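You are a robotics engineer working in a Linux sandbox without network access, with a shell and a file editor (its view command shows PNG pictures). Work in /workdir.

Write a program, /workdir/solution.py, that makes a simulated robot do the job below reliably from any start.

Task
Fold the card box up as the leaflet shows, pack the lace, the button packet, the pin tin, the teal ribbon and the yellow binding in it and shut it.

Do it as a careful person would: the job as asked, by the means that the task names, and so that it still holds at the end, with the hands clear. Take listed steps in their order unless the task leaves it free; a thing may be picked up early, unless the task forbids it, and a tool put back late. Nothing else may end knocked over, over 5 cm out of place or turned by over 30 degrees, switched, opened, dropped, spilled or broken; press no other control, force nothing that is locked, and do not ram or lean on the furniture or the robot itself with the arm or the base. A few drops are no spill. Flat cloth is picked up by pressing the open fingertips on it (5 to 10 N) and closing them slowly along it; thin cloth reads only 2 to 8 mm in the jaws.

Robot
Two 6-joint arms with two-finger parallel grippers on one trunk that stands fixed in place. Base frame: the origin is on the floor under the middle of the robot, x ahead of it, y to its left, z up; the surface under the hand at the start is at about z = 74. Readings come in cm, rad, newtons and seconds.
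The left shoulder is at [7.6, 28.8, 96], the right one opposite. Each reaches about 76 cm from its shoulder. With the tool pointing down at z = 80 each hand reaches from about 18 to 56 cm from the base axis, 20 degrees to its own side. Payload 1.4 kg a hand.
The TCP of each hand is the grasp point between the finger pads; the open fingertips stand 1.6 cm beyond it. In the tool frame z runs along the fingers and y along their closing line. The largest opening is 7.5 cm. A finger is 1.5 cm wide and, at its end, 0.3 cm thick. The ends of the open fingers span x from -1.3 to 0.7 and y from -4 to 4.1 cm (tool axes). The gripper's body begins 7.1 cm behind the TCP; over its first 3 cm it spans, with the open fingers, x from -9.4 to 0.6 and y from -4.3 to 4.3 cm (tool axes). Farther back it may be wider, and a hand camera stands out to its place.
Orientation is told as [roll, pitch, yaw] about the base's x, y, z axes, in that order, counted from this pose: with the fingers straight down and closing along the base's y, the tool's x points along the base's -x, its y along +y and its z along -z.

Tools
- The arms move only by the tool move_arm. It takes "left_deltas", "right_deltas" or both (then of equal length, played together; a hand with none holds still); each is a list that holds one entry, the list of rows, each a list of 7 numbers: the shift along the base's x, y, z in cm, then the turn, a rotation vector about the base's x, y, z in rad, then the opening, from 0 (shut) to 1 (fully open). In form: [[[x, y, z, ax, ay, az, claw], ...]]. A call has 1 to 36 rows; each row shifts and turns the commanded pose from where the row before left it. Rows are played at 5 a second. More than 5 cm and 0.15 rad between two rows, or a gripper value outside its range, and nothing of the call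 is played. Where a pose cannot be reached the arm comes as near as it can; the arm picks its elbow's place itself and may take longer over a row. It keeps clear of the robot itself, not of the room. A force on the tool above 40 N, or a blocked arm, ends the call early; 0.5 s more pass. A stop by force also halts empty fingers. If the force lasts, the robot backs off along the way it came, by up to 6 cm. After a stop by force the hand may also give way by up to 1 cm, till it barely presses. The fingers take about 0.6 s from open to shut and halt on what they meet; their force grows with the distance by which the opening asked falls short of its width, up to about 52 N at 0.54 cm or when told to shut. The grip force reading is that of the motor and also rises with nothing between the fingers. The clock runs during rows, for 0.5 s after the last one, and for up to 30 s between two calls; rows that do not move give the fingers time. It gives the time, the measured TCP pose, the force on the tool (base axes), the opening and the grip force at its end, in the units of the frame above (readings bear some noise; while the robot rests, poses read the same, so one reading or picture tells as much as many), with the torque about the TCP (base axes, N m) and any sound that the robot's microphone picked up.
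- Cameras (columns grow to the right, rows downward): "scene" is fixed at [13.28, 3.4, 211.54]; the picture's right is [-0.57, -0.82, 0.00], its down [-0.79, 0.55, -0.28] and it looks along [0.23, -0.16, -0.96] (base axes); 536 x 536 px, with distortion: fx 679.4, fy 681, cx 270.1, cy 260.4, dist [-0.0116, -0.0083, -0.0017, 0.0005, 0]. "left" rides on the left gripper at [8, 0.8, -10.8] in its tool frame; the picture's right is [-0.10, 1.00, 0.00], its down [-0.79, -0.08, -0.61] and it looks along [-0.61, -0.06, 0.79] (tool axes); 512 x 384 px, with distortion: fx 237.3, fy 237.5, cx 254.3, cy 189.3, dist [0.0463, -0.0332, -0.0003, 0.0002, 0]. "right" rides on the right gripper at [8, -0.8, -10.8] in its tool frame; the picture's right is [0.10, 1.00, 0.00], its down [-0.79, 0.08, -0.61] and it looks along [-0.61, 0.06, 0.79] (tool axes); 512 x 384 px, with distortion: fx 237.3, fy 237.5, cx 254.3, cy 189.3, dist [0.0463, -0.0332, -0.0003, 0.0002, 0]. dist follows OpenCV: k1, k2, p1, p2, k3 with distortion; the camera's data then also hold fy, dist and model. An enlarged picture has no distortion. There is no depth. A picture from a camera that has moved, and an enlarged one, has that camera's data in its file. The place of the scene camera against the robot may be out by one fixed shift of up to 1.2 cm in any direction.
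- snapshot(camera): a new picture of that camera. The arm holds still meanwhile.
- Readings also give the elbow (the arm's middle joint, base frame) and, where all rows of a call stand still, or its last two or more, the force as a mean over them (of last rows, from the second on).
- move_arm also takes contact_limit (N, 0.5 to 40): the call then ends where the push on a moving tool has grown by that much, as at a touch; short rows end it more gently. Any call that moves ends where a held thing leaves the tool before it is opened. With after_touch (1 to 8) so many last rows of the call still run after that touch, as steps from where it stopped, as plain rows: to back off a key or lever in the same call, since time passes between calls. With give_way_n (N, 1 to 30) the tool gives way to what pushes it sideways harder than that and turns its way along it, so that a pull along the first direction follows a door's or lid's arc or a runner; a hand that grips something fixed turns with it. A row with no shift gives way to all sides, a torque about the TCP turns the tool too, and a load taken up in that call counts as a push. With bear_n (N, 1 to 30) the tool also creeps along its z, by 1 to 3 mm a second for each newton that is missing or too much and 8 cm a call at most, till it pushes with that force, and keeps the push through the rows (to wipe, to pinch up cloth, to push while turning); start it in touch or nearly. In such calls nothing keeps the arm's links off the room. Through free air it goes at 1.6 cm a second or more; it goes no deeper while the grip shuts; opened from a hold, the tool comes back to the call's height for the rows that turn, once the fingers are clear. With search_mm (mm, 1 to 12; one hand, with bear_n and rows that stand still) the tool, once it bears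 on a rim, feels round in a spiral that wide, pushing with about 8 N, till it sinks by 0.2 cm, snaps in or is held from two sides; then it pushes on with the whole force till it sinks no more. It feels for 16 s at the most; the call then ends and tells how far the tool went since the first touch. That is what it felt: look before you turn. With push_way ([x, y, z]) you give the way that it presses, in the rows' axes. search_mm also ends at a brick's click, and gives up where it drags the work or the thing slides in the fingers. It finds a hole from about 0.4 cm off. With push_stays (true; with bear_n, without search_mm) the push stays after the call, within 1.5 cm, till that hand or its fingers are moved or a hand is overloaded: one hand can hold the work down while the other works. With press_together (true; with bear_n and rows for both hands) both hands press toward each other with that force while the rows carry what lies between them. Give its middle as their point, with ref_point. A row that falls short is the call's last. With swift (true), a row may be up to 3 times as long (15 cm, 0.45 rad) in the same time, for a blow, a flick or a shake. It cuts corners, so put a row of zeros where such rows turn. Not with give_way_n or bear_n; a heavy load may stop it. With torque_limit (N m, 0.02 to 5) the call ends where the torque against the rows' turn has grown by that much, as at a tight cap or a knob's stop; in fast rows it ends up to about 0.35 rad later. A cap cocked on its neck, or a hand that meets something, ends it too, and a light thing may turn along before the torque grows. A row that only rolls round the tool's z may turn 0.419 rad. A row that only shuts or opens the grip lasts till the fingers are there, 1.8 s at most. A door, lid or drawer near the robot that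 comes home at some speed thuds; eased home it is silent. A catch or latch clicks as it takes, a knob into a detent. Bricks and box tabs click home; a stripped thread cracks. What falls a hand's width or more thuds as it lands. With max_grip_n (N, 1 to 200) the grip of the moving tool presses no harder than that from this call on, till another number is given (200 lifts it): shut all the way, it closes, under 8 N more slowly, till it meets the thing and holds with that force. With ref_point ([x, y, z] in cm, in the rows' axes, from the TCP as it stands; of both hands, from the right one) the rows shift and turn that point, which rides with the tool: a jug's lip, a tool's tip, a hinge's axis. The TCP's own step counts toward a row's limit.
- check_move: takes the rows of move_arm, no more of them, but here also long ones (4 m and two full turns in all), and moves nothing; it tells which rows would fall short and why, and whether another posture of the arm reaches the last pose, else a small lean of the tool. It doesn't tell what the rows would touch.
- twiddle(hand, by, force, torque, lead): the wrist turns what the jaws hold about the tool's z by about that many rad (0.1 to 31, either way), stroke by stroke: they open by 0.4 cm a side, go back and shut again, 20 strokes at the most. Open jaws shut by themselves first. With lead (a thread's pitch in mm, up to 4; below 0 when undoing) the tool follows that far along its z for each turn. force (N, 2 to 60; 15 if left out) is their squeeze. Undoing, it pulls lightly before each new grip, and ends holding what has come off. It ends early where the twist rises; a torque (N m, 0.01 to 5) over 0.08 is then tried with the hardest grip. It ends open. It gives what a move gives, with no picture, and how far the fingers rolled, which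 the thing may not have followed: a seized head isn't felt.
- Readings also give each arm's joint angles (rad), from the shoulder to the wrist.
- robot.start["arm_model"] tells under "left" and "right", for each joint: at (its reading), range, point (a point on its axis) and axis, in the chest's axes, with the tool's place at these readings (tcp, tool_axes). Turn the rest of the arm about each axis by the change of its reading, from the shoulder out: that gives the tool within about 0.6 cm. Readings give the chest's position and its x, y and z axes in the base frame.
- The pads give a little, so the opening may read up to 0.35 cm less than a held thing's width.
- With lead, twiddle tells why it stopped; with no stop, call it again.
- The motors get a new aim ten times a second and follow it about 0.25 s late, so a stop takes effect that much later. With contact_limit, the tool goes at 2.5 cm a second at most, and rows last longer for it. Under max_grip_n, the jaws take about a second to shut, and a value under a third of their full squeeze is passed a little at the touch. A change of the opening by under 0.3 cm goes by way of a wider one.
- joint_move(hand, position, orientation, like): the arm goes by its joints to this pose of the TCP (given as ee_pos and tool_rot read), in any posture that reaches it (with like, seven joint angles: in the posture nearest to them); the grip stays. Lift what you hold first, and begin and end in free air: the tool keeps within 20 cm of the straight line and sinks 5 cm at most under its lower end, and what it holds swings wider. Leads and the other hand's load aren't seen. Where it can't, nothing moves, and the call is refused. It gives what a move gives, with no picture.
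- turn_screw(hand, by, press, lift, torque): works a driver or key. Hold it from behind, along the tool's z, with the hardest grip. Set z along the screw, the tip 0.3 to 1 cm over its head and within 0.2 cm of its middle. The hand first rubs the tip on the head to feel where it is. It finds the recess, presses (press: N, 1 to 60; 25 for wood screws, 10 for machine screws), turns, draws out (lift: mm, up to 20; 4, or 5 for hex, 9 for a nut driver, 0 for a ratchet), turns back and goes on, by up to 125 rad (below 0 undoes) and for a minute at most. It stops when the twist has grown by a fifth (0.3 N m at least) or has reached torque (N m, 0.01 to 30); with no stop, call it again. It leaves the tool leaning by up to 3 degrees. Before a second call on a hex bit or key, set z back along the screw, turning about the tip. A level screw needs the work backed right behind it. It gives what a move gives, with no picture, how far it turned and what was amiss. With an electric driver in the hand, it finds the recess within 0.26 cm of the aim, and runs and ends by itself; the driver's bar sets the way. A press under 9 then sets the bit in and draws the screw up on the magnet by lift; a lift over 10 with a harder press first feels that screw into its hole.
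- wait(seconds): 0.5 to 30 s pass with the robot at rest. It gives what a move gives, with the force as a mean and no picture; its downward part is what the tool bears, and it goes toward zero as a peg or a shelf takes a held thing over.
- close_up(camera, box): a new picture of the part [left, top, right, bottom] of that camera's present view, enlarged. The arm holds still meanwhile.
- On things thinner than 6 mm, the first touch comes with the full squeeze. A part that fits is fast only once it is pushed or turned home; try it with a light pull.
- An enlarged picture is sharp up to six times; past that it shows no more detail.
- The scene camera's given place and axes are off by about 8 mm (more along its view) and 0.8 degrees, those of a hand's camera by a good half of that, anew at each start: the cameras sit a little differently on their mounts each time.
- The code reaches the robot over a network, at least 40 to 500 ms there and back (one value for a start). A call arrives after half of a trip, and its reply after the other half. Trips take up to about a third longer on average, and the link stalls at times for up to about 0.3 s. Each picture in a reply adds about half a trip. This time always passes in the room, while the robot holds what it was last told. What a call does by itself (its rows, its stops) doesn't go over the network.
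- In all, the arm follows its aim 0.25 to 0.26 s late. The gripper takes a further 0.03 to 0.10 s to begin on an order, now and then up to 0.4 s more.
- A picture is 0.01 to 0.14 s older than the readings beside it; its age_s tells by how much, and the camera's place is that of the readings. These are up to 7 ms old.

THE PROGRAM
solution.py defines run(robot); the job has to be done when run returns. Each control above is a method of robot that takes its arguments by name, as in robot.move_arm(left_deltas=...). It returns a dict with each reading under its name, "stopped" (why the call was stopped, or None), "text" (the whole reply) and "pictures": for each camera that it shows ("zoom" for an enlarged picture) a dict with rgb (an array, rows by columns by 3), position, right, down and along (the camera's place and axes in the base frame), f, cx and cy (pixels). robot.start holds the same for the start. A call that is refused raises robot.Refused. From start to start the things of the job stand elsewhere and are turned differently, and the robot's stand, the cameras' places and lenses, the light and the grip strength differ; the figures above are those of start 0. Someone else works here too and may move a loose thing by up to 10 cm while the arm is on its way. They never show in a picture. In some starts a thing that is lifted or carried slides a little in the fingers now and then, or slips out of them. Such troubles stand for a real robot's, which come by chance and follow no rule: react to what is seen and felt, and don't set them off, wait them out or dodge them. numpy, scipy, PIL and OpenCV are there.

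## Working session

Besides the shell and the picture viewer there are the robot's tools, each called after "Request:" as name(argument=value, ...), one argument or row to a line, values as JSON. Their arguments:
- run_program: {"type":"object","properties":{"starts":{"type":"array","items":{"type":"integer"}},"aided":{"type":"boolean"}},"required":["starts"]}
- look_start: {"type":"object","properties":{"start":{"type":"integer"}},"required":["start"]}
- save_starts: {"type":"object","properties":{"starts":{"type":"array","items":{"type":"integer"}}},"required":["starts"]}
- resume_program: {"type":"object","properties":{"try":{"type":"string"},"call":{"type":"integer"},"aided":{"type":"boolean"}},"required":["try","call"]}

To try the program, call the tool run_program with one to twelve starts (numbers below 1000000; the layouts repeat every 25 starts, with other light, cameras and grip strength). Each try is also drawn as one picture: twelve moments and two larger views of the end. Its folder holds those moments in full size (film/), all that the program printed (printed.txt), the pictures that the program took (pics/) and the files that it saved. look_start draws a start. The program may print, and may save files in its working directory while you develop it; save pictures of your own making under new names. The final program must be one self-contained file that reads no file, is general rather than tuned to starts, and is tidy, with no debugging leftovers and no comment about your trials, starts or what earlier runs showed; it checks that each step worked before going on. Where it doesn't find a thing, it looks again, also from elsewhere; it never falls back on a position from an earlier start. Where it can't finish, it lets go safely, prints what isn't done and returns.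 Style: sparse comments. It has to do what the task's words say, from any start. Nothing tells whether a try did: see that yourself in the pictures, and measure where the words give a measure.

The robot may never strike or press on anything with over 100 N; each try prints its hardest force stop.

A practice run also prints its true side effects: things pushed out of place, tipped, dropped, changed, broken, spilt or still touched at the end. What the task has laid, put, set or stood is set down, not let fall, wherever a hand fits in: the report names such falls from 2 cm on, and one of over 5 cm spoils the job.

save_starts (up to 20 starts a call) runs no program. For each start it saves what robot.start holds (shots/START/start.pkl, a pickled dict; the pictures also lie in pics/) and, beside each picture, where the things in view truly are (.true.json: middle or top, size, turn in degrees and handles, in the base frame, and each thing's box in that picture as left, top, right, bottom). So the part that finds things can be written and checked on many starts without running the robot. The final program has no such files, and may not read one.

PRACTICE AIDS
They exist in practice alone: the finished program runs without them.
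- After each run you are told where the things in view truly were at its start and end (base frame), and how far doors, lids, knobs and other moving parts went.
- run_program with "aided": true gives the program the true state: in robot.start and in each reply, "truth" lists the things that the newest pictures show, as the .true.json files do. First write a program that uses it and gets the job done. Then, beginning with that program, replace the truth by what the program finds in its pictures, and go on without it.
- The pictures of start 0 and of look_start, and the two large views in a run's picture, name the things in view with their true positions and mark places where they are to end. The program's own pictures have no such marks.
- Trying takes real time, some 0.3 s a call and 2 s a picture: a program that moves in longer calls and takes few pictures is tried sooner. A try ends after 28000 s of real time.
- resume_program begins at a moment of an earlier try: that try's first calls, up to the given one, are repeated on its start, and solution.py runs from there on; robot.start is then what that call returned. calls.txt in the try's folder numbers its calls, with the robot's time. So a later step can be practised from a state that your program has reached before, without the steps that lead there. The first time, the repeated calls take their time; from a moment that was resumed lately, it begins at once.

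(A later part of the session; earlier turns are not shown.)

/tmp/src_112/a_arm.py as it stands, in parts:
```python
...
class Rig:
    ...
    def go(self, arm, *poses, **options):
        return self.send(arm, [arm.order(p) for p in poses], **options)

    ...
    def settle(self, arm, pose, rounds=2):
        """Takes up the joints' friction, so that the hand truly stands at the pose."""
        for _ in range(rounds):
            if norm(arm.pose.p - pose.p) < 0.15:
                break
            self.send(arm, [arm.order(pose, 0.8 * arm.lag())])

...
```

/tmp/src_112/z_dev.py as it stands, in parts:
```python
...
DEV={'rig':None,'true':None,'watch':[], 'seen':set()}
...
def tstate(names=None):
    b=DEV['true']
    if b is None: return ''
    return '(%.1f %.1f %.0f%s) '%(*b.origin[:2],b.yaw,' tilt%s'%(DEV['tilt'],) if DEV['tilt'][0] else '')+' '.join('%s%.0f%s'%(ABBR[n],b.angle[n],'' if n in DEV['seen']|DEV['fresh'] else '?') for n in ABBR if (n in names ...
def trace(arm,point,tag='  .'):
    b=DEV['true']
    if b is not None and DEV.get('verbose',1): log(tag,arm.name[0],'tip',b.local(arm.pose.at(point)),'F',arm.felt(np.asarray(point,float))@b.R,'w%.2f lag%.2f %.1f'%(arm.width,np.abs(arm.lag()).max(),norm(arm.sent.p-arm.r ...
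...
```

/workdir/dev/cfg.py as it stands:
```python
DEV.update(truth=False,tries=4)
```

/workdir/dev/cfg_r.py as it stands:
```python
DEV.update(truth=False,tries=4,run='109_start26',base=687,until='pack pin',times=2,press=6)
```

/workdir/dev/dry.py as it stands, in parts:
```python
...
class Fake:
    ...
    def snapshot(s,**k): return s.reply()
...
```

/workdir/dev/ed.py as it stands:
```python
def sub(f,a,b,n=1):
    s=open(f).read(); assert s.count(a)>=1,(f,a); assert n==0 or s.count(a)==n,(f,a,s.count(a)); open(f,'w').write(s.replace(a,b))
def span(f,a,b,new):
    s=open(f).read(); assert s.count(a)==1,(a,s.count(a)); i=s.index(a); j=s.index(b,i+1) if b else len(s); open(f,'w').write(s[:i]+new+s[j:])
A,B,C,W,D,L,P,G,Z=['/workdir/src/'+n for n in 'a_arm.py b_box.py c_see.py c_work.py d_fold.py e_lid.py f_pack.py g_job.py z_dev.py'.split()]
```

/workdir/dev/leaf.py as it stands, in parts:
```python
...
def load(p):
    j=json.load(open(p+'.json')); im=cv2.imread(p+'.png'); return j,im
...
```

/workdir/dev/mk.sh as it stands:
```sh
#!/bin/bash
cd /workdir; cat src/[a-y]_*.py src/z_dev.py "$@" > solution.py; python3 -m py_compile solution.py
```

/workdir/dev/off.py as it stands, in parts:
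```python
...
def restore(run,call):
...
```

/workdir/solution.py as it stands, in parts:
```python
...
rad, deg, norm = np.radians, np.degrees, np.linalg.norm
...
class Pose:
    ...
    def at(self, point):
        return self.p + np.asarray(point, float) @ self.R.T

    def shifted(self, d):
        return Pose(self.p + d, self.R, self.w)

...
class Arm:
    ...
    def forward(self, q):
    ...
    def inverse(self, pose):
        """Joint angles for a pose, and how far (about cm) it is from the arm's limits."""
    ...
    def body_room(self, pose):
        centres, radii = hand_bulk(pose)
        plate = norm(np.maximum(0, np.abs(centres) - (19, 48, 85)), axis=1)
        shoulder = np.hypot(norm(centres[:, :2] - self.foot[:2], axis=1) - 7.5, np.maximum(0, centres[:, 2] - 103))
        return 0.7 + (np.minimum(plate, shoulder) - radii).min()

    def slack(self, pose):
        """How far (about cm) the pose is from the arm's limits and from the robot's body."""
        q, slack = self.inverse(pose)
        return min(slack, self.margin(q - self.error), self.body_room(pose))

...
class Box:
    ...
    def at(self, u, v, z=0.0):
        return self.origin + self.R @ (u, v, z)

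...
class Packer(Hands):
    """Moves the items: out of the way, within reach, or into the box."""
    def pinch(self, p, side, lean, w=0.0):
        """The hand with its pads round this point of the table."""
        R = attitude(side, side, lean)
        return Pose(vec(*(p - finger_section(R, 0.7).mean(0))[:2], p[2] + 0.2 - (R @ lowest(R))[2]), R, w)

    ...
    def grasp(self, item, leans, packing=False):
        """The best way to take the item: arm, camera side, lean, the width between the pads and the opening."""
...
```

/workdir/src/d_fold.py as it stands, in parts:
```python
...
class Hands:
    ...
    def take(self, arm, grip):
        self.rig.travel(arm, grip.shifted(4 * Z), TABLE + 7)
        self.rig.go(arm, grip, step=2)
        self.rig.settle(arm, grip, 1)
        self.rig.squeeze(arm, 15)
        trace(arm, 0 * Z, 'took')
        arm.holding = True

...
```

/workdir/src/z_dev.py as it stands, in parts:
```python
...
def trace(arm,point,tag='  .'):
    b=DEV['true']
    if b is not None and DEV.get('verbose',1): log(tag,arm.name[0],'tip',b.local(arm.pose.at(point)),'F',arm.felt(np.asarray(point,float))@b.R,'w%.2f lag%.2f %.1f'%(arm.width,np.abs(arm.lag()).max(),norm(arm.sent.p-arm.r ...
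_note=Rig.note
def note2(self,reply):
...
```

```bash
cd /workdir; python3 - <<'E'
import sys
sys.path.insert(0,'dev')
from ed import *
sub(Z,"""tstate(DEV['watch']))
_note""","""tstate(DEV['watch']+DEV.get('also',[])))
    if tag.strip() in DEV.get('snap',()):
        rig=DEV['rig']; DEV['snaps']=DEV.get('snaps',0)+1
        ims=[cv2.resize(rig.robot.snapshot(camera=c)['pictures'][c]['rgb'],(512,384)) for c in ('left','right')]
        cv2.imwrite('snap%d_%s.png'%(DEV['snaps'],tag.strip()),np.hstack(ims)[...,::-1])
_note""")
sub(D,"        self.rig.go(arm, grip, step=2)\n        self.rig.settle(arm, grip, 1)\n","        trace(arm, 1.6 * Z, 'over')\n        self.rig.go(arm, grip, step=2)\n        trace(arm, 1.6 * Z, 'down')\n        self.rig.settle(arm, grip, 1)\n")
E
echo "DEV.update(truth=False,tries=4,run='112_start49',base=434,until='raise_front',also=['near wall','far wall'],snap=('over','down','took','tipped'))" > dev/cfg_r.py; dev/mk.sh dev/cfg_r.py; python3 -c "import solution"; grep -v "^  cal\|touch\|sighted\|stirred\|picked\|over slot" runs/112_start24/log.txt | cut -c1-170 | awk '/== pack pin/{f=1} f' | grep -v adrift | head -36
```

```text
== pack pin tin | call 704 t1258 cpu86 (39.5 -8.7 12) nW89 fW89 nF90 fF90 nB89 fB92 F90 I180 B32 nw82 fw84 fl55
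NOTE ["right hand out of reach, approached as far as the arm can: row 8 (row 8: the arm would meet the robot's body; short by 0.9 cm and 0.052 rad)"]
NOTE ["right hand out of reach, approached as far as the arm can: row 2 (row 2: the arm would meet the robot's body; short by 1.1 cm and 0.07 rad)"]
NOTE ["right hand out of reach, approached as far as the arm can: row 2 (row 2: the arm would meet the robot's body; short by 0.9 cm and 0.052 rad)"]
TROUBLE the right hand cannot get where it is needed
   look22 mis 0.01 (39.5 -8.7 12) nW89 fW89 nF90 fF90 nB89 fB93 F90 I180 B32 nw82 fw84 fl55
== pack teal ribbon | call 721 t1281 cpu88 (39.5 -8.7 12) nW89 fW89 nF90 fF90 nB89 fB93 F90 I180 B32 nw82 fw84 fl55
NOTE ["right hand out of reach, approached as far as the arm can: row 8 (row 8: the arm would meet the robot's body; short by 0.5 cm and 0.035 rad)"]
NOTE ["right hand out of reach, approached as far as the arm can: row 2 (row 2: the arm would meet the robot's body; short by 1.7 cm and 0.087 rad)"]
NOTE ["right hand out of reach, approached as far as the arm can: row 2 (row 2: the arm would meet the robot's body; short by 0.8 cm and 0.035 rad)"]
TROUBLE the right hand cannot get where it is needed
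   look23 mis 0.01 (39.5 -8.8 12) nW89 fW89 nF90 fF90 nB89 fB92 F90 I180 B32 nw82 fw84 fl55
== pack teal ribbon | call 738 t1305 cpu89 (39.5 -8.8 12) nW89 fW89 nF90 fF90 nB89 fB92 F90 I180 B32 nw82 fw84 fl55
NOTE ["right hand out of reach, approached as far as the arm can: row 8 (row 8: the arm would meet the robot's body; short by 0.7 cm and 0.035 rad)"]
NOTE ["right hand out of reach, approached as far as the arm can: row 2 (row 2: the arm would meet the robot's body; short by 1.6 cm and 0.07 rad)"]
NOTE ["right hand out of reach, approached as far as the arm can: row 2 (row 2: the arm would meet the robot's body; short by 1.0 cm and 0.035 rad)"]
TROUBLE the right hand cannot get where it is needed
   look24 mis 0.01 (39.5 -8.8 12) nW89 fW89 nF90 fF90 nB89 fB92 F90 I180 B32 nw82 fw84 fl55
== pack teal ribbon | call 755 t1329 cpu90 (39.5 -8.8 12) nW89 fW89 nF90 fF90 nB89 fB92 F90 I180 B32 nw82 fw84 fl55
NOTE ["right hand out of reach, approached as far as the arm can: row 8 (row 8: the arm would meet the robot's body; short by 0.6 cm and 0.035 rad)"]
NOTE ["right hand out of reach, approached as far as the arm can: row 2 (row 2: the arm would meet the robot's body; short by 1.6 cm and 0.087 rad)"]
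NOTE ["right hand out of reach, approached as far as the arm can: row 2 (row 2: the arm would meet the robot's body; short by 0.8 cm and 0.035 rad)"]
TROUBLE the right hand cannot get where it is needed
   look25 mis 0.01 (39.5 -8.7 12) nW89 fW89 nF90 fF90 nB89 fB93 F90 I180 B32 nw82 fw84 fl55
== pack teal ribbon | call 772 t1353 cpu91 (39.5 -8.7 12) nW89 fW89 nF90 fF90 nB89 fB93 F90 I180 B32 nw82 fw84 fl55
NOTE ["right hand out of reach, approached as far as the arm can: row 8 (row 8: the arm would meet the robot's body; short by 0.5 cm and 0.035 rad)"]
NOTE ["right hand out of reach, approached as far as the arm can: row 2 (row 2: the arm would meet the robot's body; short by 1.6 cm and 0.087 rad)"]
NOTE ["right hand out of reach, approached as far as the arm can: row 2 (row 2: the arm would meet the robot's body; short by 0.7 cm and 0.035 rad)"]
TROUBLE the right hand cannot get where it is needed
   look26 mis 0.01 (39.5 -8.7 12) nW89 fW89 nF90 fF90 nB89 fB93 F90 I180 B32 nw82 fw84 fl55
== pack teal ribbon | call 789 t1377 cpu93 (39.5 -8.7 12) nW89 fW89 nF90 fF90 nB89 fB93 F90 I180 B32 nw82 fw84 fl55
NOTE ["right hand out of reach, approached as far as the arm can: row 8 (row 8: the arm would meet the robot's body; short by 0.7 cm and 0.035 rad)"]
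NOTE ["right hand out of reach, approached as far as the arm can: row 2 (row 2: the arm would meet the robot's body; short by 1.3 cm and 0.07 rad)"]
NOTE ["right hand out of reach, approached as far as the arm can: row 2 (row 2: the arm would meet the robot's body; short by 1.2 cm and 0.052 rad)"]
TROUBLE the right hand cannot get where it is needed
   look27 mis 0.01 (39.5 -8.7 12) nW89 fW89 nF90 fF90 nB89 fB93 F90 I180 B32 nw82 fw84 fl55
```

Request:
resume_program(
  try="112_start49",
  call=434,
  aided=true,
)

```text
start 49: the program ran to its end; ended at 1042 s after 58 calls; force stops 0; side effects: none; picture: runs/113_start49/film.png
truly, at the start (base frame, cm): card box middle [45.1, -12.3, 74.1], turned -6.0 degrees; lace middle [36.2, 29.4, 74.9], turned -52.0 degrees; card box inside top [45.1, -12.2, 74.3], turned -6.0 degrees; button packet middle [48.0, 26.5, 74.9], turned 42.0 degrees; pin tin middle [57.6, -33.8, 74.9], turned 85.0 degrees; teal ribbon middle [23.3, -29.8, 74.9], turned -45.0 degrees; yellow binding middle [35.0, -37.7, 74.9], turned -81.0 degrees; card box left front ear middle [32.5, -21.9, 74.1], turned to -0.0 degrees (shut 90.0, open 0.0); card box left back ear middle [34.6, -0.7, 74.1], turned to 0.0 degrees (shut 90.0, open 0.0); card box left lid wing middle [36.6, 9.5, 74.1], turned to 0.0 degrees (shut 90.0, open 0.0); card box left side middle [33.5, -11.2, 74.1], turned to 0.0 degrees (shut 90.0, open 0.0); card box front wall middle [44.0, -22.9, 74.1], turned to -0.0 degrees (shut 90.0, open 0.0); card box wall top middle [43.7, -25.6, 74.1], turned to -0.0 degrees (shut 90.0, open 0.0); card box inner wall middle [43.5, -28.3, 74.1], turned to 0.0 degrees (shut 90.0, open 0.0); card box lid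 middle [47.1, 8.2, 74.1], turned to 0.0 degrees (shut 90.0, open 0.0); card box back wall middle [46.1, -1.8, 74.1], turned to -0.0 degrees (shut 90.0, open 0.0)
truly, at the end (base frame, cm): card box middle [40.6, -8.0, 74.1], turned -3.0 degrees; lace middle [36.4, 36.2, 74.9], turned 11.0 degrees; card box inside top [40.6, -7.8, 74.3], turned -3.0 degrees; button packet middle [55.8, 26.9, 74.9], turned 52.0 degrees; pin tin middle [57.6, -33.8, 74.9], turned 85.0 degrees; teal ribbon middle [23.3, -29.8, 74.9], turned -45.0 degrees; yellow binding middle [35.0, -37.7, 74.9], turned -81.0 degrees; card box inner wall middle [39.9, -21.4, 79.9], turned to 1.4 degrees (shut 90.0, open 0.0); card box wall top middle [40.0, -19.7, 77.9], turned to 1.4 degrees (shut 90.0, open 0.0); card box left lid wing middle [31.3, 13.5, 74.2], turned to 1.1 degrees (shut 90.0, open 0.0); card box left front ear middle [33.7, -15.6, 76.9], turned to 86.7 degrees (shut 90.0, open 0.0); card box front wall middle [40.1, -17.8, 75.9], turned to 46.6 degrees (shut 90.0, open 0.0); card box left back ear middle [34.4, 0.4, 76.8], turned to 85.2 degrees (shut 90.0, open 0.0); card box lid middle [41.8, 12.6, 74.2], turned to -0.2 degrees (shut 90.0, open 0.0); card box right front ear middle [47.2, -16.6, 77.3], turned to 82.4 degrees (shut 90.0, open 0.0); card box lid flap middle [42.3, 22.2, 74.2], turned to 0.2 degrees (shut 90.0, open 0.0)
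truly, parts that move: card box left front ear turns from 90 (shut) to 0 (open) degrees: -0 at the start, -28.6 to 159.6 on the way, 86.7 at the end; card box left back ear turns from 90 (shut) to 0 (open) degrees: 0 at the start, -28.5 to 158.1 on the way, 85.2 at the end; card box left lid wing turns from 90 (shut) to 0 (open) degrees: 0 at the start, 0 to 1.4 on the way, 1.1 at the end; card box left side turns from 90 (shut) to 0 (open) degrees: 0 at the start, 0 to 147.2 on the way, 83.6 at the end; card box front wall turns from 90 (shut) to 0 (open) degrees: -0 at the start, -0 to 90.6 on the way, 46.6 at the end; card box wall top turns from 90 (shut) to 0 (open) degrees: -0 at the start, -0 to 7.6 on the way, 1.4 at the end; card box inner wall turns from 90 (shut) to 0 (open) degrees: 0 at the start, 0 to 6.4 on the way, 1.4 at the end; card box lid turns from 90 (shut) to 0 (open) degrees: 0 at the start, -0.2 to 0 on the way, -0.2 at the end
Not done: dev halt
```

```bash
cd /workdir; cat runs/113_start49/log.txt | cut -c1-190 | head -24; python3 - <<'E'
from PIL import Image
import glob
fs=sorted(glob.glob('/workdir/runs/113_start49/snap*.png')); print(fs)
im=Image.new('RGB',(1024,384*len(fs[:4])))
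for i,f in enumerate(fs[:4]): im.paste(Image.open(f),(0,384*i))
im.save('/tmp/a.png')
E
```

```text
   look1 mis 0.00 off [-0.63 -0.27] -0.5 
== resumed | call 439 t943 cpu1 (40.4 -8.0 -2) nW74 nF87 fF82 nB85 nw1
pair left  hold [  0.14 -10.8    1.75] [ 0.2   0.42 -0.88] room 6.0 merit 3.6
pin r tip [ -0.56 -10.61  -0.09] F [  0.54   0.27 -18.91] w0.00 lag0.16 6.4 (40.4 -8.0 -2) nW74 fW74 F-0
over l tip [-9.31  4.19  6.94] F [-0.55 -0.27 -0.91] w3.99 lag0.01 0.5 (40.4 -8.0 -2) nW74 fW74 F-0
down l tip [-9.61  4.17  2.82] F [-0.14 -0.08 -0.57] w3.99 lag0.01 0.2 (40.4 -8.0 -2) nW74 fW74 F-0
took l tip [-9.88  4.79  4.1 ] F [-0.56 -0.69 -0.12] w0.26 lag0.03 0.5 (40.6 -8.0 -3) nW89 fW74 F0
tipped l tip [-9.92  2.07 10.65] F [-0.15 -1.76  3.96] w0.26 lag0.04 2.2 (40.6 -9.3 -3 tilt(33, 78.5)) nW90 fW74 F32
pair right [1.5, 1, 10, 10, 38] hold [-1.75  7.2   1.96] [ 0.17 -0.17 -0.97] room 4.5 merit 4.1
pin l tip [-2.76  6.65 -0.11] F [ -0.54  -1.65 -22.46] w0.00 lag0.11 8.4 (40.6 -8.0 -3) nW84 fW74? F7
touch r tip [ -1.9  -19.73   0.02] F [ 0.72  1.63 -5.05] w7.47 lag0.03 0.8 (40.6 -8.0 -3) nW84 fW74? F7
slide r tip [ -2.6  -17.49   0.24] F [-0.03  0.67 -0.77] w7.48 lag0.01 0.2 (40.6 -8.0 -3) nW84 fW74? F8
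lifted r tip [ -2.5  -15.88   4.4 ] F [-0.22  0.83  1.38] w6.05 lag0.02 0.7 (40.6 -8.0 -3 tilt(1, 74.3)) nW84 fW74? F30
  . r tip [ -2.42 -14.8    5.55] F [0.05 1.59 0.63] w5.36 lag0.02 0.8 (40.6 -8.0 -3 tilt(1, 74.3)) nW84 fW74? F33
  . r tip [ -2.36 -14.18   6.1 ] F [0.23 1.9  0.79] w4.50 lag0.03 0.9 (40.6 -8.0 -3 tilt(1, 74.3)) nW84 fW74? F39
  . r tip [ -2.25 -12.85   6.9 ] F [0.41 2.25 0.46] w3.66 lag0.03 1.1 (40.6 -8.0 -3) nW84 fW74? F52
  . r tip [ -2.1  -10.87   7.56] F [0.16 1.76 0.51] w3.75 lag0.02 1.0 (40.6 -8.0 -3) nW84 fW74? F67
  . r tip [-2.04 -8.86  7.99] F [ 0.21  1.96 -0.65] w3.52 lag0.02 0.9 (40.6 -8.0 -3) nW84 fW74? F83
  . r tip [-2.02 -7.86  7.98] F [ 0.23  2.09 -1.59] w3.52 lag0.02 1.0 (40.6 -8.0 -3) nW84 fW74? F91
  . r tip [-2.03 -7.87  7.97] F [ 0.21  2.12 -2.07] w3.51 lag0.02 0.9 (40.6 -8.0 -3) nW84 fW74? F91
   look2 mis 0.02 off [-0.58 -0.27] -1.0 
== raise_front front | call 483 t1038 cpu4 (40.6 -8.0 -3) nW84? fW74? nF87 fF82 nB85 fB93? F47 I3 nw1
GIVEN UP dev halt
['/workdir/runs/113_start49/snap1_over.png', '/workdir/runs/113_start49/snap2_down.png', '/workdir/runs/113_start49/snap3_took.png', '/workdir/runs/113_start49/snap4_tipped.png']
```

View /tmp/a.png

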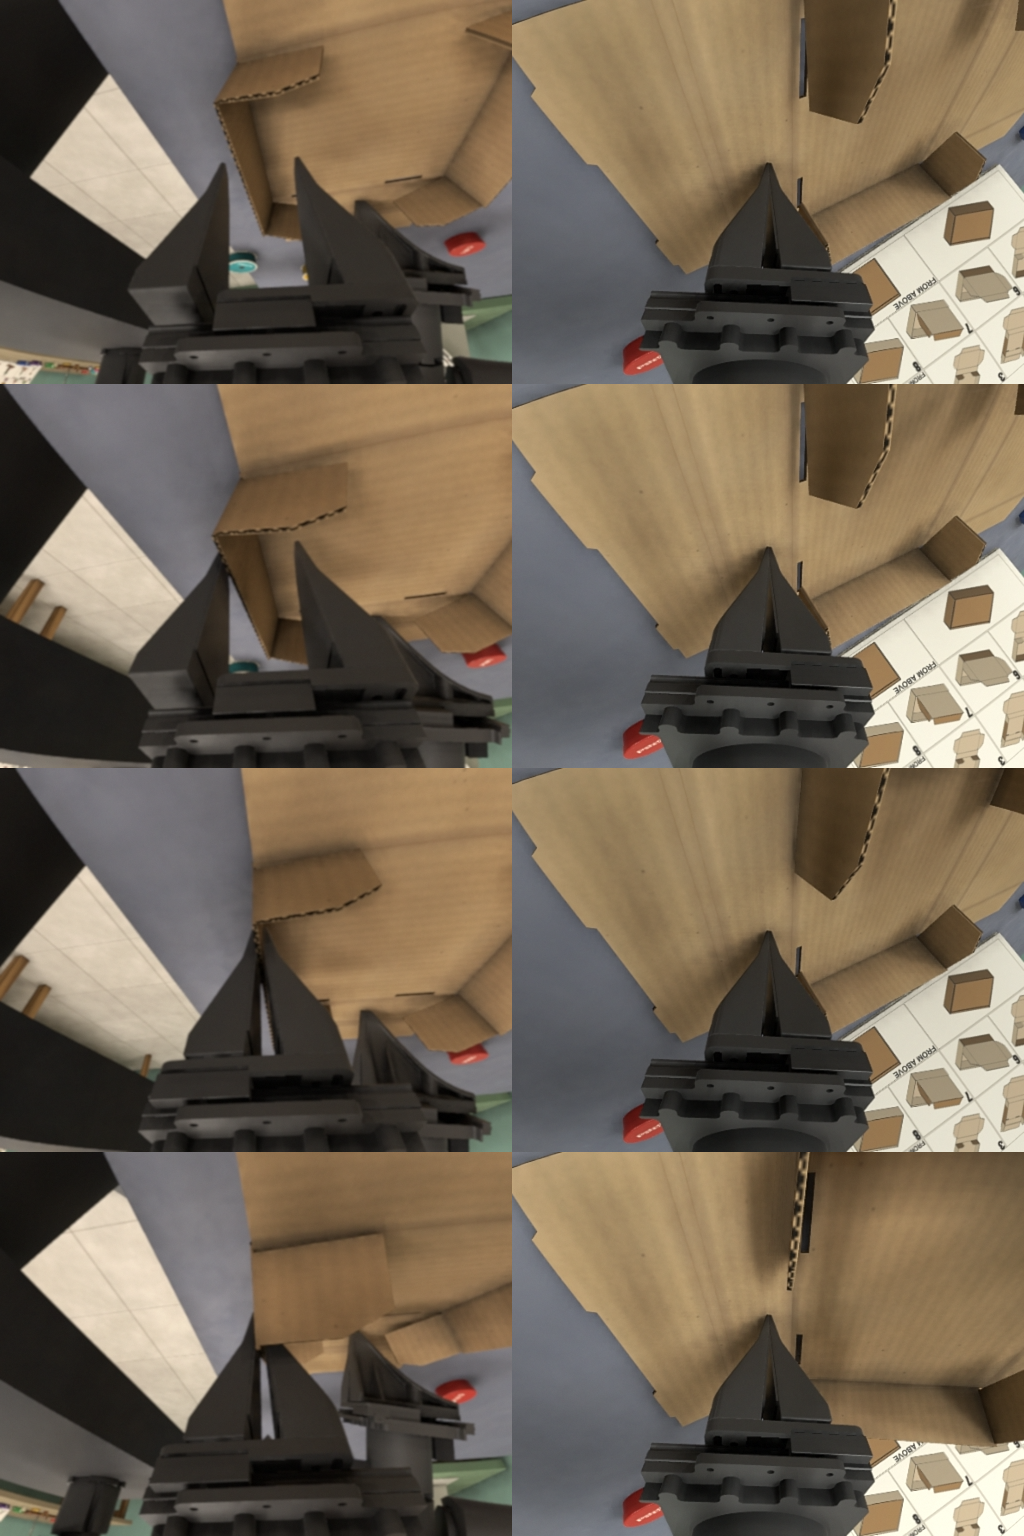

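```bash
cd /workdir; awk '/    def spread_walls/{exit} {print}' src/e_lid.py; sed -n 713,745p runs/112_start47/calls.txt | cut -c1-120 | tr '\n' ';'; python3 - <<'E'
from PIL import Image
import glob,re
fs=sorted(glob.glob('/workdir/runs/112_start47/pics/*_zoom.png'),key=lambda f:int(re.findall(r'(\d+)_zoom',f)[0])); z=fs[-12:-8]; print(z)
im=Image.new('RGB',(1400,1050))
for i,f in enumerate(z):
    n=int(re.findall(r'(\d+)_zoom',f)[0])
    im.paste(Image.open(f).resize((350,350)),(350*i,0))
    for j,c in enumerate(('left','right')):
        a=Image.open(f.replace('%d_zoom'%n,'%d_%s'%(n+1+j,c))); im.paste(a.crop((131,0,381,250)).resize((350,350)),(350*i,350+350*j))
im.save('/tmp/a.png')
E
```

```text
class Flap:
    """A wing or the flap of the standing lid, taken between the fingers."""

    def __init__(self, box, name, back=0.0):
        _, hinge, out, _ = PANELS[name]
        R, t = box.changed({'back': -back}).frames()['lid']
        self.out, self.normal, self.up = R @ (*out, 0), R @ Z, R @ Y
        self.point = R @ (hinge[0], 28.25 if name == 'flap' else 25.2, 0) + t

    def axes(self, a):
        return self.out * cos(a) + self.normal * sin(a), self.normal * cos(a) - self.out * sin(a)

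    def wing(self, a, tilt, w, r=2.9, lift=0.0):
        """From above, the camera on the side of the crease."""
        radial, _ = self.axes(a)
        z, x = -self.up * cos(tilt) - radial * sin(tilt), self.up * sin(tilt) - radial * cos(tilt)
        return Pose.placing(1.6 * Z, self.point + r * radial + lift * self.up, np.c_[x, np.cross(z, x), z], w)

    def flap(self, a, tilt, w, side, along=0.0, r=1.3):
        radial, _ = self.axes(a)
        axis = np.cross(self.up, self.normal)
        z, x = -radial * cos(tilt) - axis * sin(tilt), side * (radial * sin(tilt) - axis * cos(tilt))
        return Pose.placing(1.6 * Z, self.point + r * radial + along * axis, np.c_[x, np.cross(z, x), z], w)


class Lid(Hands):
    """Raises the back wall with the lid, folds the lid's wings and flap, and shuts the box."""

    def tray_pins(self, states=()):
        return self.pins([self.box.at(u, v, THICK) for u in (-5, -2.5, 0, 3) for v in (-4, -2, 0)], 21, states=states)

    def raise_back(self, name):
        rig, box = self.rig, self.box
        if box.angle[name] < 14:
            self.loosen(name, [(u, 10.9) for u in (-1.5, 0, 1.5)], SIDES, 52, (-5.5, -4.5, -3.5))

        def behind(c, a):
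            r, w = np.interp(a, [0, 15, 40, 70, 97, 120], [22.8, 22.3, 20.5, 19.5, 19, 17.5]), np.interp(a, [40, 90], [OPEN, 4])
            return c.pose(1, -r * cos(a), max(0.5, r * sin(a)), np.interp(a, [40, 95, 120], [-50, -35, -30]), w), c.tip(1, w), c.force(a, 0, 25 * (a > 10))
        creases = [Crease(box, name, along, camera, 0, 24.05) for along in (-3, 0, 3) for camera in (-1, 1)]
        arm, c, hold = self.pair([(0, rig.left, [behind(c, a) for a in (0, 40, 70, 90, 106)], c) for c in creases],
                                 self.tray_pins([box.changed({'back': 90 - box.angle['back'], 'lid': 22 - box.angle['lid']})]))
        start = behind(c, 0)[0]
        self.set_up(arm, start.shifted(3.5 * c.out), hold, 21)
        rig.go(arm, start.shifted(3.5 * c.out), start)
        rig.send(arm, [arm.pushing(*behind(c, a)) for a in (10, 20, 30, 40, 55, 70, 85, 97, 106)], step=1.5, swing=0.08)
        trace(arm, c.tip(1, arm.width), 'raised')
        last = behind(c, 42)[0]
        rig.go(arm, *[behind(c, a)[0] for a in (95, 80, 65, 50)], last, last.shifted(-6 * last.R[:, 2]), step=2.5, swing=0.1)

    def twist(self, start, way, back, away):
        """Holds the tray with the right hand; the left one grips at the start, turns along the way, and lets go at the end of the way back.
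        True if the card was still in the fingers at the end of the way."""
        rig = self.rig
        arm, _, hold = self.pair([(0, rig.left, [(pose, Z, 0 * Z) for pose in (start, *way[1::2])], None)], self.tray_pins())
        self.pin(rig.right, hold, 21)
        rig.travel(arm, start.shifted(away[0]), rig.safe + 1)
        rig.go(arm, start)
        rig.settle(arm, start, 1)
        rig.send(arm, [arm.sent.opened(0)], hold=2, max_grip_n=200)
        trace(arm, 1.6 * Z, 'grip')
        held = arm.width > 0.08
        if held:
            held = rig.go(arm, *way, step=1.0, swing=0.11) and arm.width > 0.08
            trace(arm, 1.6 * Z, 'twisted')
            rig.go(arm, *back, step=1.2, swing=0.12)
        end = arm.sent
        rig.send(arm, [end.opened(3.5)], snap=True, hold=2)
        rig.send(arm, [end.opened(3.5).shifted(away[1])])
        return held

    def fold_wing(self, name):
        box, arm = self.box, self.rig.left
        flap, rise, far = Flap(box, name), 50 - box.angle['back'] - box.angle['lid'], name == 'far wing'
        rest = box.angle[name]

        def ease(a, tilt):
            return min(4, *(arm.slack(flap.wing(a, tilt, 5, lift=lift)) for lift in (0, 4))) - abs(a - rest) / 10 - abs(tilt - 10) / 30
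        first, tilt = max(itertools.product(np.clip(rest + vec(0, 10, 20, 30, 40), 10, 90), (0, 10, 20, 30)), key=lambda k: ease(*k))

        def grip(a, w=0):
            raised = Flap(box, name, -np.interp(a, [first, 100, 150], [0, rise, rise - 8]))
            return raised.wing(a, np.interp(a, [max(40, first), 150], [tilt, 42 if far else 32]), w)
        way = [grip(a) for a in (45, 75, 105, 130, 145, 155, 163, 163 if far else 175) if a > first]
        self.twist(grip(first, 6), way, [grip(a) for a in (140, 110, 85)], (4 * flap.up, 6 * Flap(box, name, -rise).up))

    def fold_flap(self, name):
        """The cameras see the folded flap poorly, so its angle is given where the grip tells it."""
        box = self.box
        lean, first = box.angle['back'] + box.angle['lid'] - 35, max(0, box.angle[name])

        def grip(a, w=0, r=1.3):
            return Flap(box, name, np.interp(a, [first + 20, 100], [0, lean])).flap(a, -30, w, 1, 0, r)
        if self.twist(grip(first, 6), [grip(a) for a in (25, 50, 75, 100, 110) if a > first], [grip(85), grip(60)],
                      (grip(first, 0, 6).p - grip(first).p, grip(60, 0, 7).p - grip(60).p)):
            return {name: 55}

713 1301.3 s snapshot;714 1306.8 s move_arm;715 1307.6 s move_arm;716 1308.4 s move_arm;717 1312.5 s move_arm;718 1313.9 s move_arm;719 1319.0 s move_arm;720 1322.4 s move_arm;721 1323.4 s move_arm;722 1324.6 s move_arm;723 1325.8 s move_arm;724 1327.9 s move_arm;725 1328.9 s move_arm;726 1330.4 s move_arm;727 1331.9 s move_arm;728 1332.7 s move_arm;729 1334.5 s move_arm;730 1336.5 s move_arm;731 1338.7 s move_arm;732 1339.7 s move_arm;733 1340.7 s move_arm;734 1341.5 s move_arm;735 1343.2 s move_arm;736 1344.0 s joint_move;737 1344.8 s move_arm;738 1346.2 s move_arm;739 1347.0 s joint_move;740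 1350.1 s move_arm;741 1354.7 s move_arm;742 1354.9 s close_up;743 1355.1 s snapshot;744 1355.3 s snapshot;745 1357.8 s snapshot;['/workdir/runs/112_start47/pics/808_zoom.png', '/workdir/runs/112_start47/pics/821_zoom.png', '/workdir/runs/112_start47/pics/835_zoom.png', '/workdir/runs/112_start47/pics/849_zoom.png']
```

View /tmp/a.png

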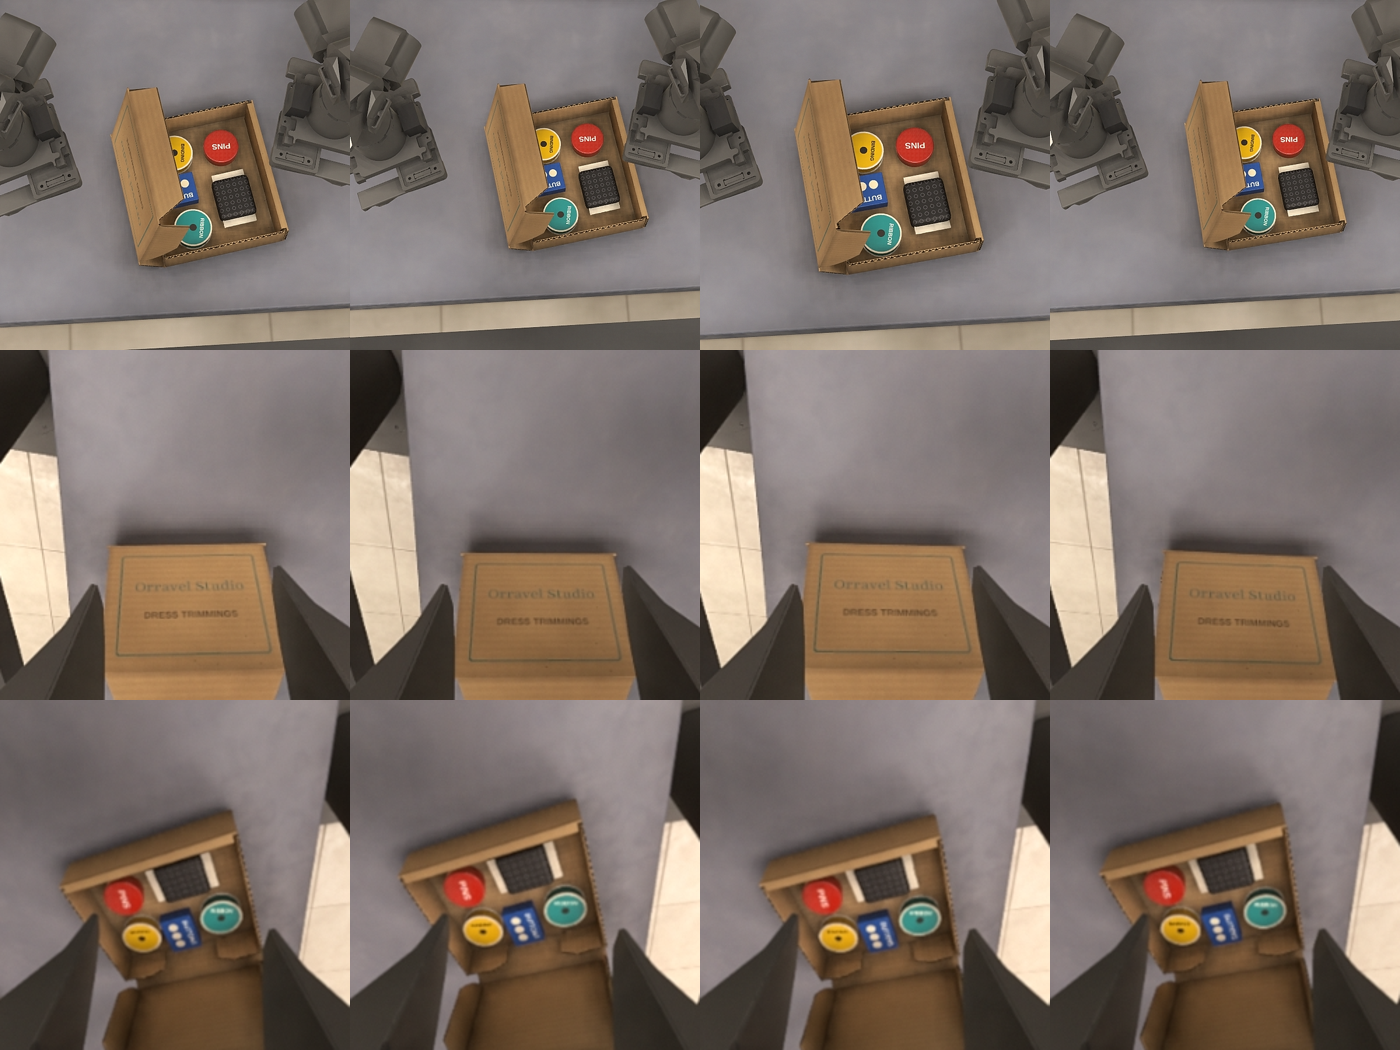

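```bash
cd /workdir; dev/mk.sh dev/cfg.py; cat > /tmp/t.py <<'E'
import sys,os
sys.path.insert(0,'/workdir/dev'); sys.path.insert(0,'/workdir'); os.chdir('/tmp')
from off import *
import solution as S, numpy as np
pl=restore('112_start24',704)
pl=pl if hasattr(pl,'rig') else pl[0]
it=pl.items['teal ribbon']; print(it.p,pl.edge)
for r in range(0,7,2):
    pl.retries=r; P=S.Packer(pl); g=P.grasp(it,(15,22,30,37),True); arm=g[0]
    for h in (0,6.5):
        pose=P.pinch(it.p,g[1],g[2],7.5).shifted(h*S.Z); q,s=arm.inverse(pose); pts=arm.forward(q)[2]
        print(r,arm.name,np.round(g[1:3]),h,'q',S.deg(q).round(),'slack %.1f body %.1f'%(s,arm.body_room(pose)),'pts',pts[2:].round().tolist(),'cam',pose.at((8.1,0,-11.9)).round())
arm=pl.rig.right
print(S.deg(arm.limits).round(), arm.foot)
for side in range(0,360,30):
    print(side,[ '%.1f/%.1f'%(min(arm.slack(p),arm.slack(p.shifted(6.5*S.Z))),arm.body_room(p.shifted(6.5*S.Z))) for lean in (0,15,22,30) for p in [P.pinch(it.p,side,lean,7.5)]])
E
python3 /tmp/t.py; grep -h "robot's body" runs/1[01]*/log.txt | wc -l; grep -l "robot's body" runs/1[01]*/log.txt; python3 - <<'E'
from PIL import Image
import glob
fs=sorted(glob.glob('/workdir/runs/112_start24/film/*.png')); print(fs[-3:]); Image.open(fs[-2]).save('/tmp/a.png')
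E
```

```text
[ 22.  -29.8  74. ] 22.0
35
runs/104_start17/log.txt
runs/108_start29/log.txt
runs/112_start21/log.txt
runs/112_start24/log.txt
runs/112_start49/log.txt
['/workdir/runs/112_start24/film/09_1282s.png', '/workdir/runs/112_start24/film/10_1378s.png', '/workdir/runs/112_start24/film/11_1425s.png']Traceback (most recent call last):
  File "/tmp/t.py", line 9, in <module>
    pl.retries=r; P=S.Packer(pl); g=P.grasp(it,(15,22,30,37),True); arm=g[0]
                                                                        ~^^^
TypeError: 'NoneType' object is not subscriptable
```

View /tmp/a.png

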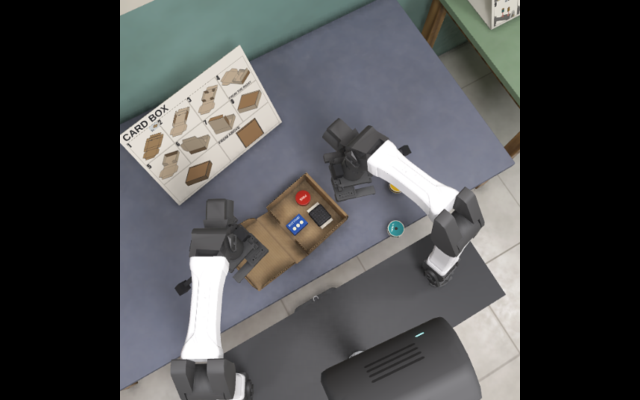

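```bash
cd /workdir; cat > /tmp/t.py <<'E'
import sys,os
sys.path.insert(0,'/workdir/dev'); sys.path.insert(0,'/workdir'); os.chdir('/tmp')
from off import *
import solution as S, numpy as np
pl=restore('112_start24',704)
pl=pl if hasattr(pl,'rig') else pl[0]
it=pl.items['teal ribbon']; P=S.Packer(pl)
print(P.grasp(it,(0,15,25,35,45)))
for x in (22,23.3):
  it.p[0]=x
  for arm in pl.rig.arms[::-1]:
    print(x,arm.name)
    for side in range(60,301,30):
        print(' ',side,[ '%.1f/%.1f/%.1f'%(arm.inverse(p)[1],arm.body_room(p),arm.slack(p.shifted(5*S.Z))) for lean in (-20,-10,0,15,30,40) for p in [P.pinch(it.p,side,lean,6.2)]])
E
python3 /tmp/t.py; grep -h "robot's body" runs/112_start{21,49}/log.txt | cut -c1-150; grep -B3 -A3 "robot's body" runs/112_start49/log.txt | cut -c1-150 | head -20;  python3 - <<'E'
import json,glob,numpy as np
o=[]
for d in sorted(glob.glob('/workdir/shots/*')):
    s=int(d.split('/')[-1])
    if s>=20: continue
    T={}
    for f in glob.glob(d+'/**/*.true.json',recursive=True):
        j=json.load(open(f))
        for t in (j if isinstance(j,list) else j.get('things',j.get('truth',[]))): T[t['name']]=t
    o+=[(s,n[:4],t['centre'][:2]) for n,t in T.items() if not n.startswith('card') and t['centre'][0]<29]
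print(o)
E
```

```text
None
22 right
  60 ['2.9/-2.3/-1.0', '2.8/-2.1/-0.5', '3.5/-1.4/-0.5', '-1.8/-0.9/-1.8', '-7.0/-0.3/-7.0', '-10.0/-0.0/-10.0']
  90 ['7.5/-0.6/-0.5', '6.1/-0.6/-0.5', '5.2/-0.6/-0.5', '5.0/-0.6/-0.5', '2.5/-0.6/-0.5', '-1.9/-0.6/-1.9']
  120 ['11.2/-0.3/-0.3', '8.9/-0.2/-0.2', '6.7/-0.1/-0.1', '4.1/-1.0/-0.1', '2.8/-1.1/-0.5', '3.0/-1.1/-1.1']
  150 ['13.6/0.6/0.6', '10.7/0.8/0.8', '7.7/0.9/0.9', '3.4/-0.8/-0.1', '-0.5/-1.1/-0.4', '-2.6/-1.2/-1.1']
  180 ['14.5/2.1/2.1', '11.4/1.2/1.2', '8.1/-1.0/-1.0', '3.1/-0.8/0.8', '-2.0/-1.1/0.8', '-5.6/-1.5/-1.8']
  210 ['13.7/0.6/0.6', '10.8/0.8/0.8', '7.7/0.9/0.9', '3.3/-0.8/-0.3', '-0.7/-1.1/-0.8', '-2.8/-1.2/-1.1']
  240 ['11.4/-0.3/-0.3', '9.0/-0.2/-0.2', '6.7/-0.1/-0.1', '4.0/-1.0/-0.1', '2.6/-1.1/-0.5', '2.7/-1.1/-1.1']
  270 ['7.7/-0.6/-0.5', '6.3/-0.6/-0.5', '5.3/-0.6/-0.5', '5.0/-0.6/-0.5', '3.1/-0.6/-0.5', '-1.4/-0.6/-1.6']
  300 ['3.1/-2.3/-1.0', '3.0/-2.1/-0.5', '3.6/-1.4/-0.5', '-1.3/-0.9/-1.5', '-6.5/-0.3/-6.8', '-9.7/-0.0/-9.9']
22 left
  60 ['-17.2/-2.3/-17.5', '-14.4/-2.1/-14.8', '-11.3/-1.4/-11.8', '-6.7/-0.9/-7.3', '-2.3/-0.3/-2.8', '0.5/-0.0/0.0']
  90 ['-19.9/-0.6/-20.1', '-16.3/-0.6/-16.7', '-12.3/-0.6/-12.8', '-6.1/-0.6/-6.7', '0.1/-0.6/-0.5', '3.9/-0.6/-0.5']
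  120 ['-19.9/-0.3/-20.1', '-16.3/-0.2/-16.7', '-12.3/-0.1/-12.8', '-6.1/-1.0/-6.7', '0.1/-1.1/-0.5', '3.9/-1.1/-1.1']
  150 ['-17.2/0.6/-17.5', '-14.4/0.8/-14.8', '-11.3/0.9/-11.8', '-6.7/-0.8/-7.3', '-2.3/-1.1/-2.8', '0.5/-1.2/-1.1']
  180 ['-12.4/2.1/-12.7', '-10.9/2.3/-11.4', '-9.6/1.6/-10.1', '-7.8/-0.8/-8.4', '-6.5/-1.1/-7.1', '-5.9/-1.5/-6.4']
  210 ['-6.2/0.6/-6.6', '-6.7/0.8/-7.2', '-7.5/0.9/-8.0', '-9.1/-0.8/-9.7', '-11.3/-1.1/-11.8', '-13.0/-1.2/-13.4']
  240 ['-4.2/-0.3/-4.2', '-4.4/-0.2/-4.4', '-5.6/-0.1/-6.1', '-10.1/-1.0/-10.7', '-14.9/-1.1/-15.4', '-18.1/-1.1/-18.4']
  270 ['-15.8/-0.6/-15.8', '-15.8/-0.6/-15.8', '-16.0/-0.6/-16.0', '-16.6/-0.6/-16.6', '-17.4/-0.6/-17.4', '-20.6/-0.6/-20.8']
  300 ['-15.8/-2.3/-16.1', '-15.8/-2.1/-16.1', '-16.0/-1.4/-16.3', '-16.6/-0.9/-16.9', '-17.4/-0.3/-17.7', '-20.6/-0.0/-20.8']
23.3 right
  60 ['3.6/-1.3/-1.0', '3.7/-1.0/-0.3', '3.6/-1.0/-0.3', '-1.7/-0.9/-1.7', '-6.7/0.5/-6.7', '-9.7/1.3/-9.7']
  90 ['8.4/0.7/0.7', '7.1/0.7/0.7', '6.2/0.7/0.7', '6.1/0.7/0.7', '3.0/0.7/0.7', '-1.2/0.7/-1.2']
  120 ['12.2/1.0/1.0', '9.9/1.1/1.1', '7.7/1.2/1.2', '5.1/-0.8/1.2', '3.7/-1.1/0.8', '3.7/-1.1/-1.1']
  150 ['14.8/1.9/1.9', '11.8/2.1/2.1', '8.8/1.6/2.2', '4.3/-0.8/0.9', '0.3/-1.1/0.3', '-1.9/-1.1/-1.1']
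  180 ['15.7/3.4/3.4', '12.5/2.5/2.5', '9.1/0.3/0.3', '4.1/-0.8/0.4', '-1.1/-1.1/-0.1', '-4.5/-1.1/-1.5']
  210 ['14.8/1.9/1.9', '11.9/2.1/2.1', '8.8/1.6/2.2', '4.3/-0.8/0.7', '0.2/-1.1/0.0', '-2.1/-1.1/-1.1']
  240 ['12.4/1.0/1.0', '10.0/1.1/1.1', '7.8/1.2/1.2', '5.0/-0.8/1.2', '3.5/-1.1/0.8', '3.4/-1.1/-1.1']
  270 ['8.6/0.7/0.7', '7.2/0.7/0.7', '6.3/0.7/0.7', '6.0/0.7/0.7', '3.5/0.7/0.7', '-0.7/0.7/-0.9']
  300 ['3.9/-1.3/-1.0', '3.9/-1.0/-0.3', '4.1/-1.0/-0.3', '-1.2/-0.9/-1.4', '-6.3/0.5/-6.5', '-9.3/1.3/-9.5']
23.3 left
  60 ['-17.4/-1.3/-17.7', '-14.6/-1.0/-15.0', '-11.6/-1.0/-12.1', '-7.1/-0.9/-7.7', '-2.7/0.5/-3.3', '-0.1/1.3/-0.5']
  90 ['-20.2/0.7/-20.4', '-16.6/0.7/-17.0', '-12.7/0.7/-13.2', '-6.5/0.7/-7.0', '-0.3/0.7/-0.8', '3.5/0.7/0.7']
  120 ['-20.3/1.0/-20.5', '-16.7/1.1/-17.1', '-12.7/1.2/-13.2', '-6.4/-0.8/-7.0', '-0.2/-1.1/-0.7', '3.6/-1.1/-1.1']
  150 ['-17.7/1.9/-18.0', '-14.8/2.1/-15.2', '-11.7/1.6/-12.2', '-7.0/-0.8/-7.6', '-2.5/-1.1/-3.0', '0.3/-1.1/-1.1']
  180 ['-12.9/3.4/-13.2', '-11.4/2.9/-11.9', '-10.0/1.6/-10.5', '-8.1/-0.8/-8.7', '-6.7/-1.1/-7.2', '-6.0/-1.1/-6.5']
  210 ['-6.8/1.9/-7.2', '-7.2/2.1/-7.7', '-7.9/1.6/-8.4', '-9.4/-0.8/-10.0', '-11.4/-1.1/-11.9', '-13.1/-1.1/-13.5']
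  240 ['-3.7/1.0/-3.7', '-4.0/1.1/-4.0', '-6.0/1.2/-6.5', '-10.5/-0.8/-11.0', '-15.2/-1.1/-15.6', '-18.3/-1.1/-18.6']
  270 ['-15.4/0.7/-15.4', '-15.4/0.7/-15.4', '-15.6/0.7/-15.6', '-16.2/0.7/-16.2', '-17.1/0.7/-17.5', '-20.9/0.7/-21.1']
  300 ['-16.3/-1.3/-16.6', '-16.3/-1.0/-16.6', '-16.5/-1.0/-16.8', '-17.0/-0.9/-17.3', '-17.7/0.5/-18.0', '-21.0/1.3/-21.2']
NOTE ["right hand out of reach, approached as far as the arm can: row 8 (row 8: the arm would meet the robot's body; short by 2.2 cm and 0.052 rad)"]
NOTE ["right hand out of reach, approached as far as the arm can: row 3 (row 3: the arm would meet the robot's body; short by 2.4 cm and 0.105 rad)"]
NOTE ["right hand out of reach, approached as far as the arm can: row 3 (row 3: the arm would meet the robot's body; short by 2.1 cm and 0.087 rad)"]
NOTE ["right hand out of reach, approached as far as the arm can: row 8 (row 8: the arm would meet the robot's body; short by 2.8 cm and 0.087 rad)"]
NOTE ["right hand out of reach, approached as far as the arm can: row 3 (row 3: the arm would meet the robot's body; short by 1.9 cm and 0.087 rad)"]
NOTE ["right hand out of reach, approached as far as the arm can: row 3 (row 3: the arm would meet the robot's body; short by 2.2 cm and 0.087 rad)"]
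NOTE ["right hand out of reach, approached as far as the arm can: row 8 (row 8: the arm would meet the robot's body; short by 1.9 cm and 0.052 rad)"]
NOTE ["right hand out of reach, approached as far as the arm can: row 3 (row 3: the arm would meet the robot's body; short by 1.9 cm and 0.052 rad)"]
NOTE ["right hand out of reach, approached as far as the arm can: row 3 (row 3: the arm would meet the robot's body; short by 2.1 cm and 0.052 rad)"]
NOTE ["right hand out of reach, approached as far as the arm can: row 5 (row 5: the arm would meet the robot's body; short by 2.1 cm and 0.07 rad)"]
NOTE ["right hand out of reach, approached as far as the arm can: row 3 (row 3: the arm would meet the robot's body; short by 2.1 cm and 0.052 rad)"]
NOTE ["right hand out of reach, approached as far as the arm can: row 3 (row 3: the arm would meet the robot's body; short by 2.1 cm and 0.052 rad)"]
  picked button packet 0.00 of 4.0, level -0.19
   look2 mis 0.00 (44.4 -12.4 -6) 
== cleared button packet | call 79 t137 cpu11 (44.4 -12.4 -6) 
NOTE ["right hand out of reach, approached as far as the arm can: row 5 (row 5: the arm would meet the robot's body; short by 2.1 cm and 0.07 rad)"]
adrift right [-1.38 -0.94 -1.22] [-1.64 -5.99  5.96 -1.88  0.26  1.1 ]
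NOTE ["right hand out of reach, approached as far as the arm can: row 3 (row 3: the arm would meet the robot's body; short by 2.1 cm and 0.052 rad)"]
adrift right [-1.3  -0.81 -1.33] [-1.12 -5.88  6.07 -2.2   0.73  1.52]
NOTE ["right hand out of reach, approached as far as the arm can: row 3 (row 3: the arm would meet the robot's body; short by 2.1 cm and 0.052 rad)"]
TROUBLE the right hand cannot get where it is needed
adrift right [-1.04 -0.81 -1.5 ] [-1.53 -5.05  5.91 -2.5   0.4   0.82]
sighted [True, True, True]
[(17, 'butt', [23.2, 41.3]), (17, 'yell', [28.6, -35.2]), (3, 'teal', [28.9, -41.7])]
```

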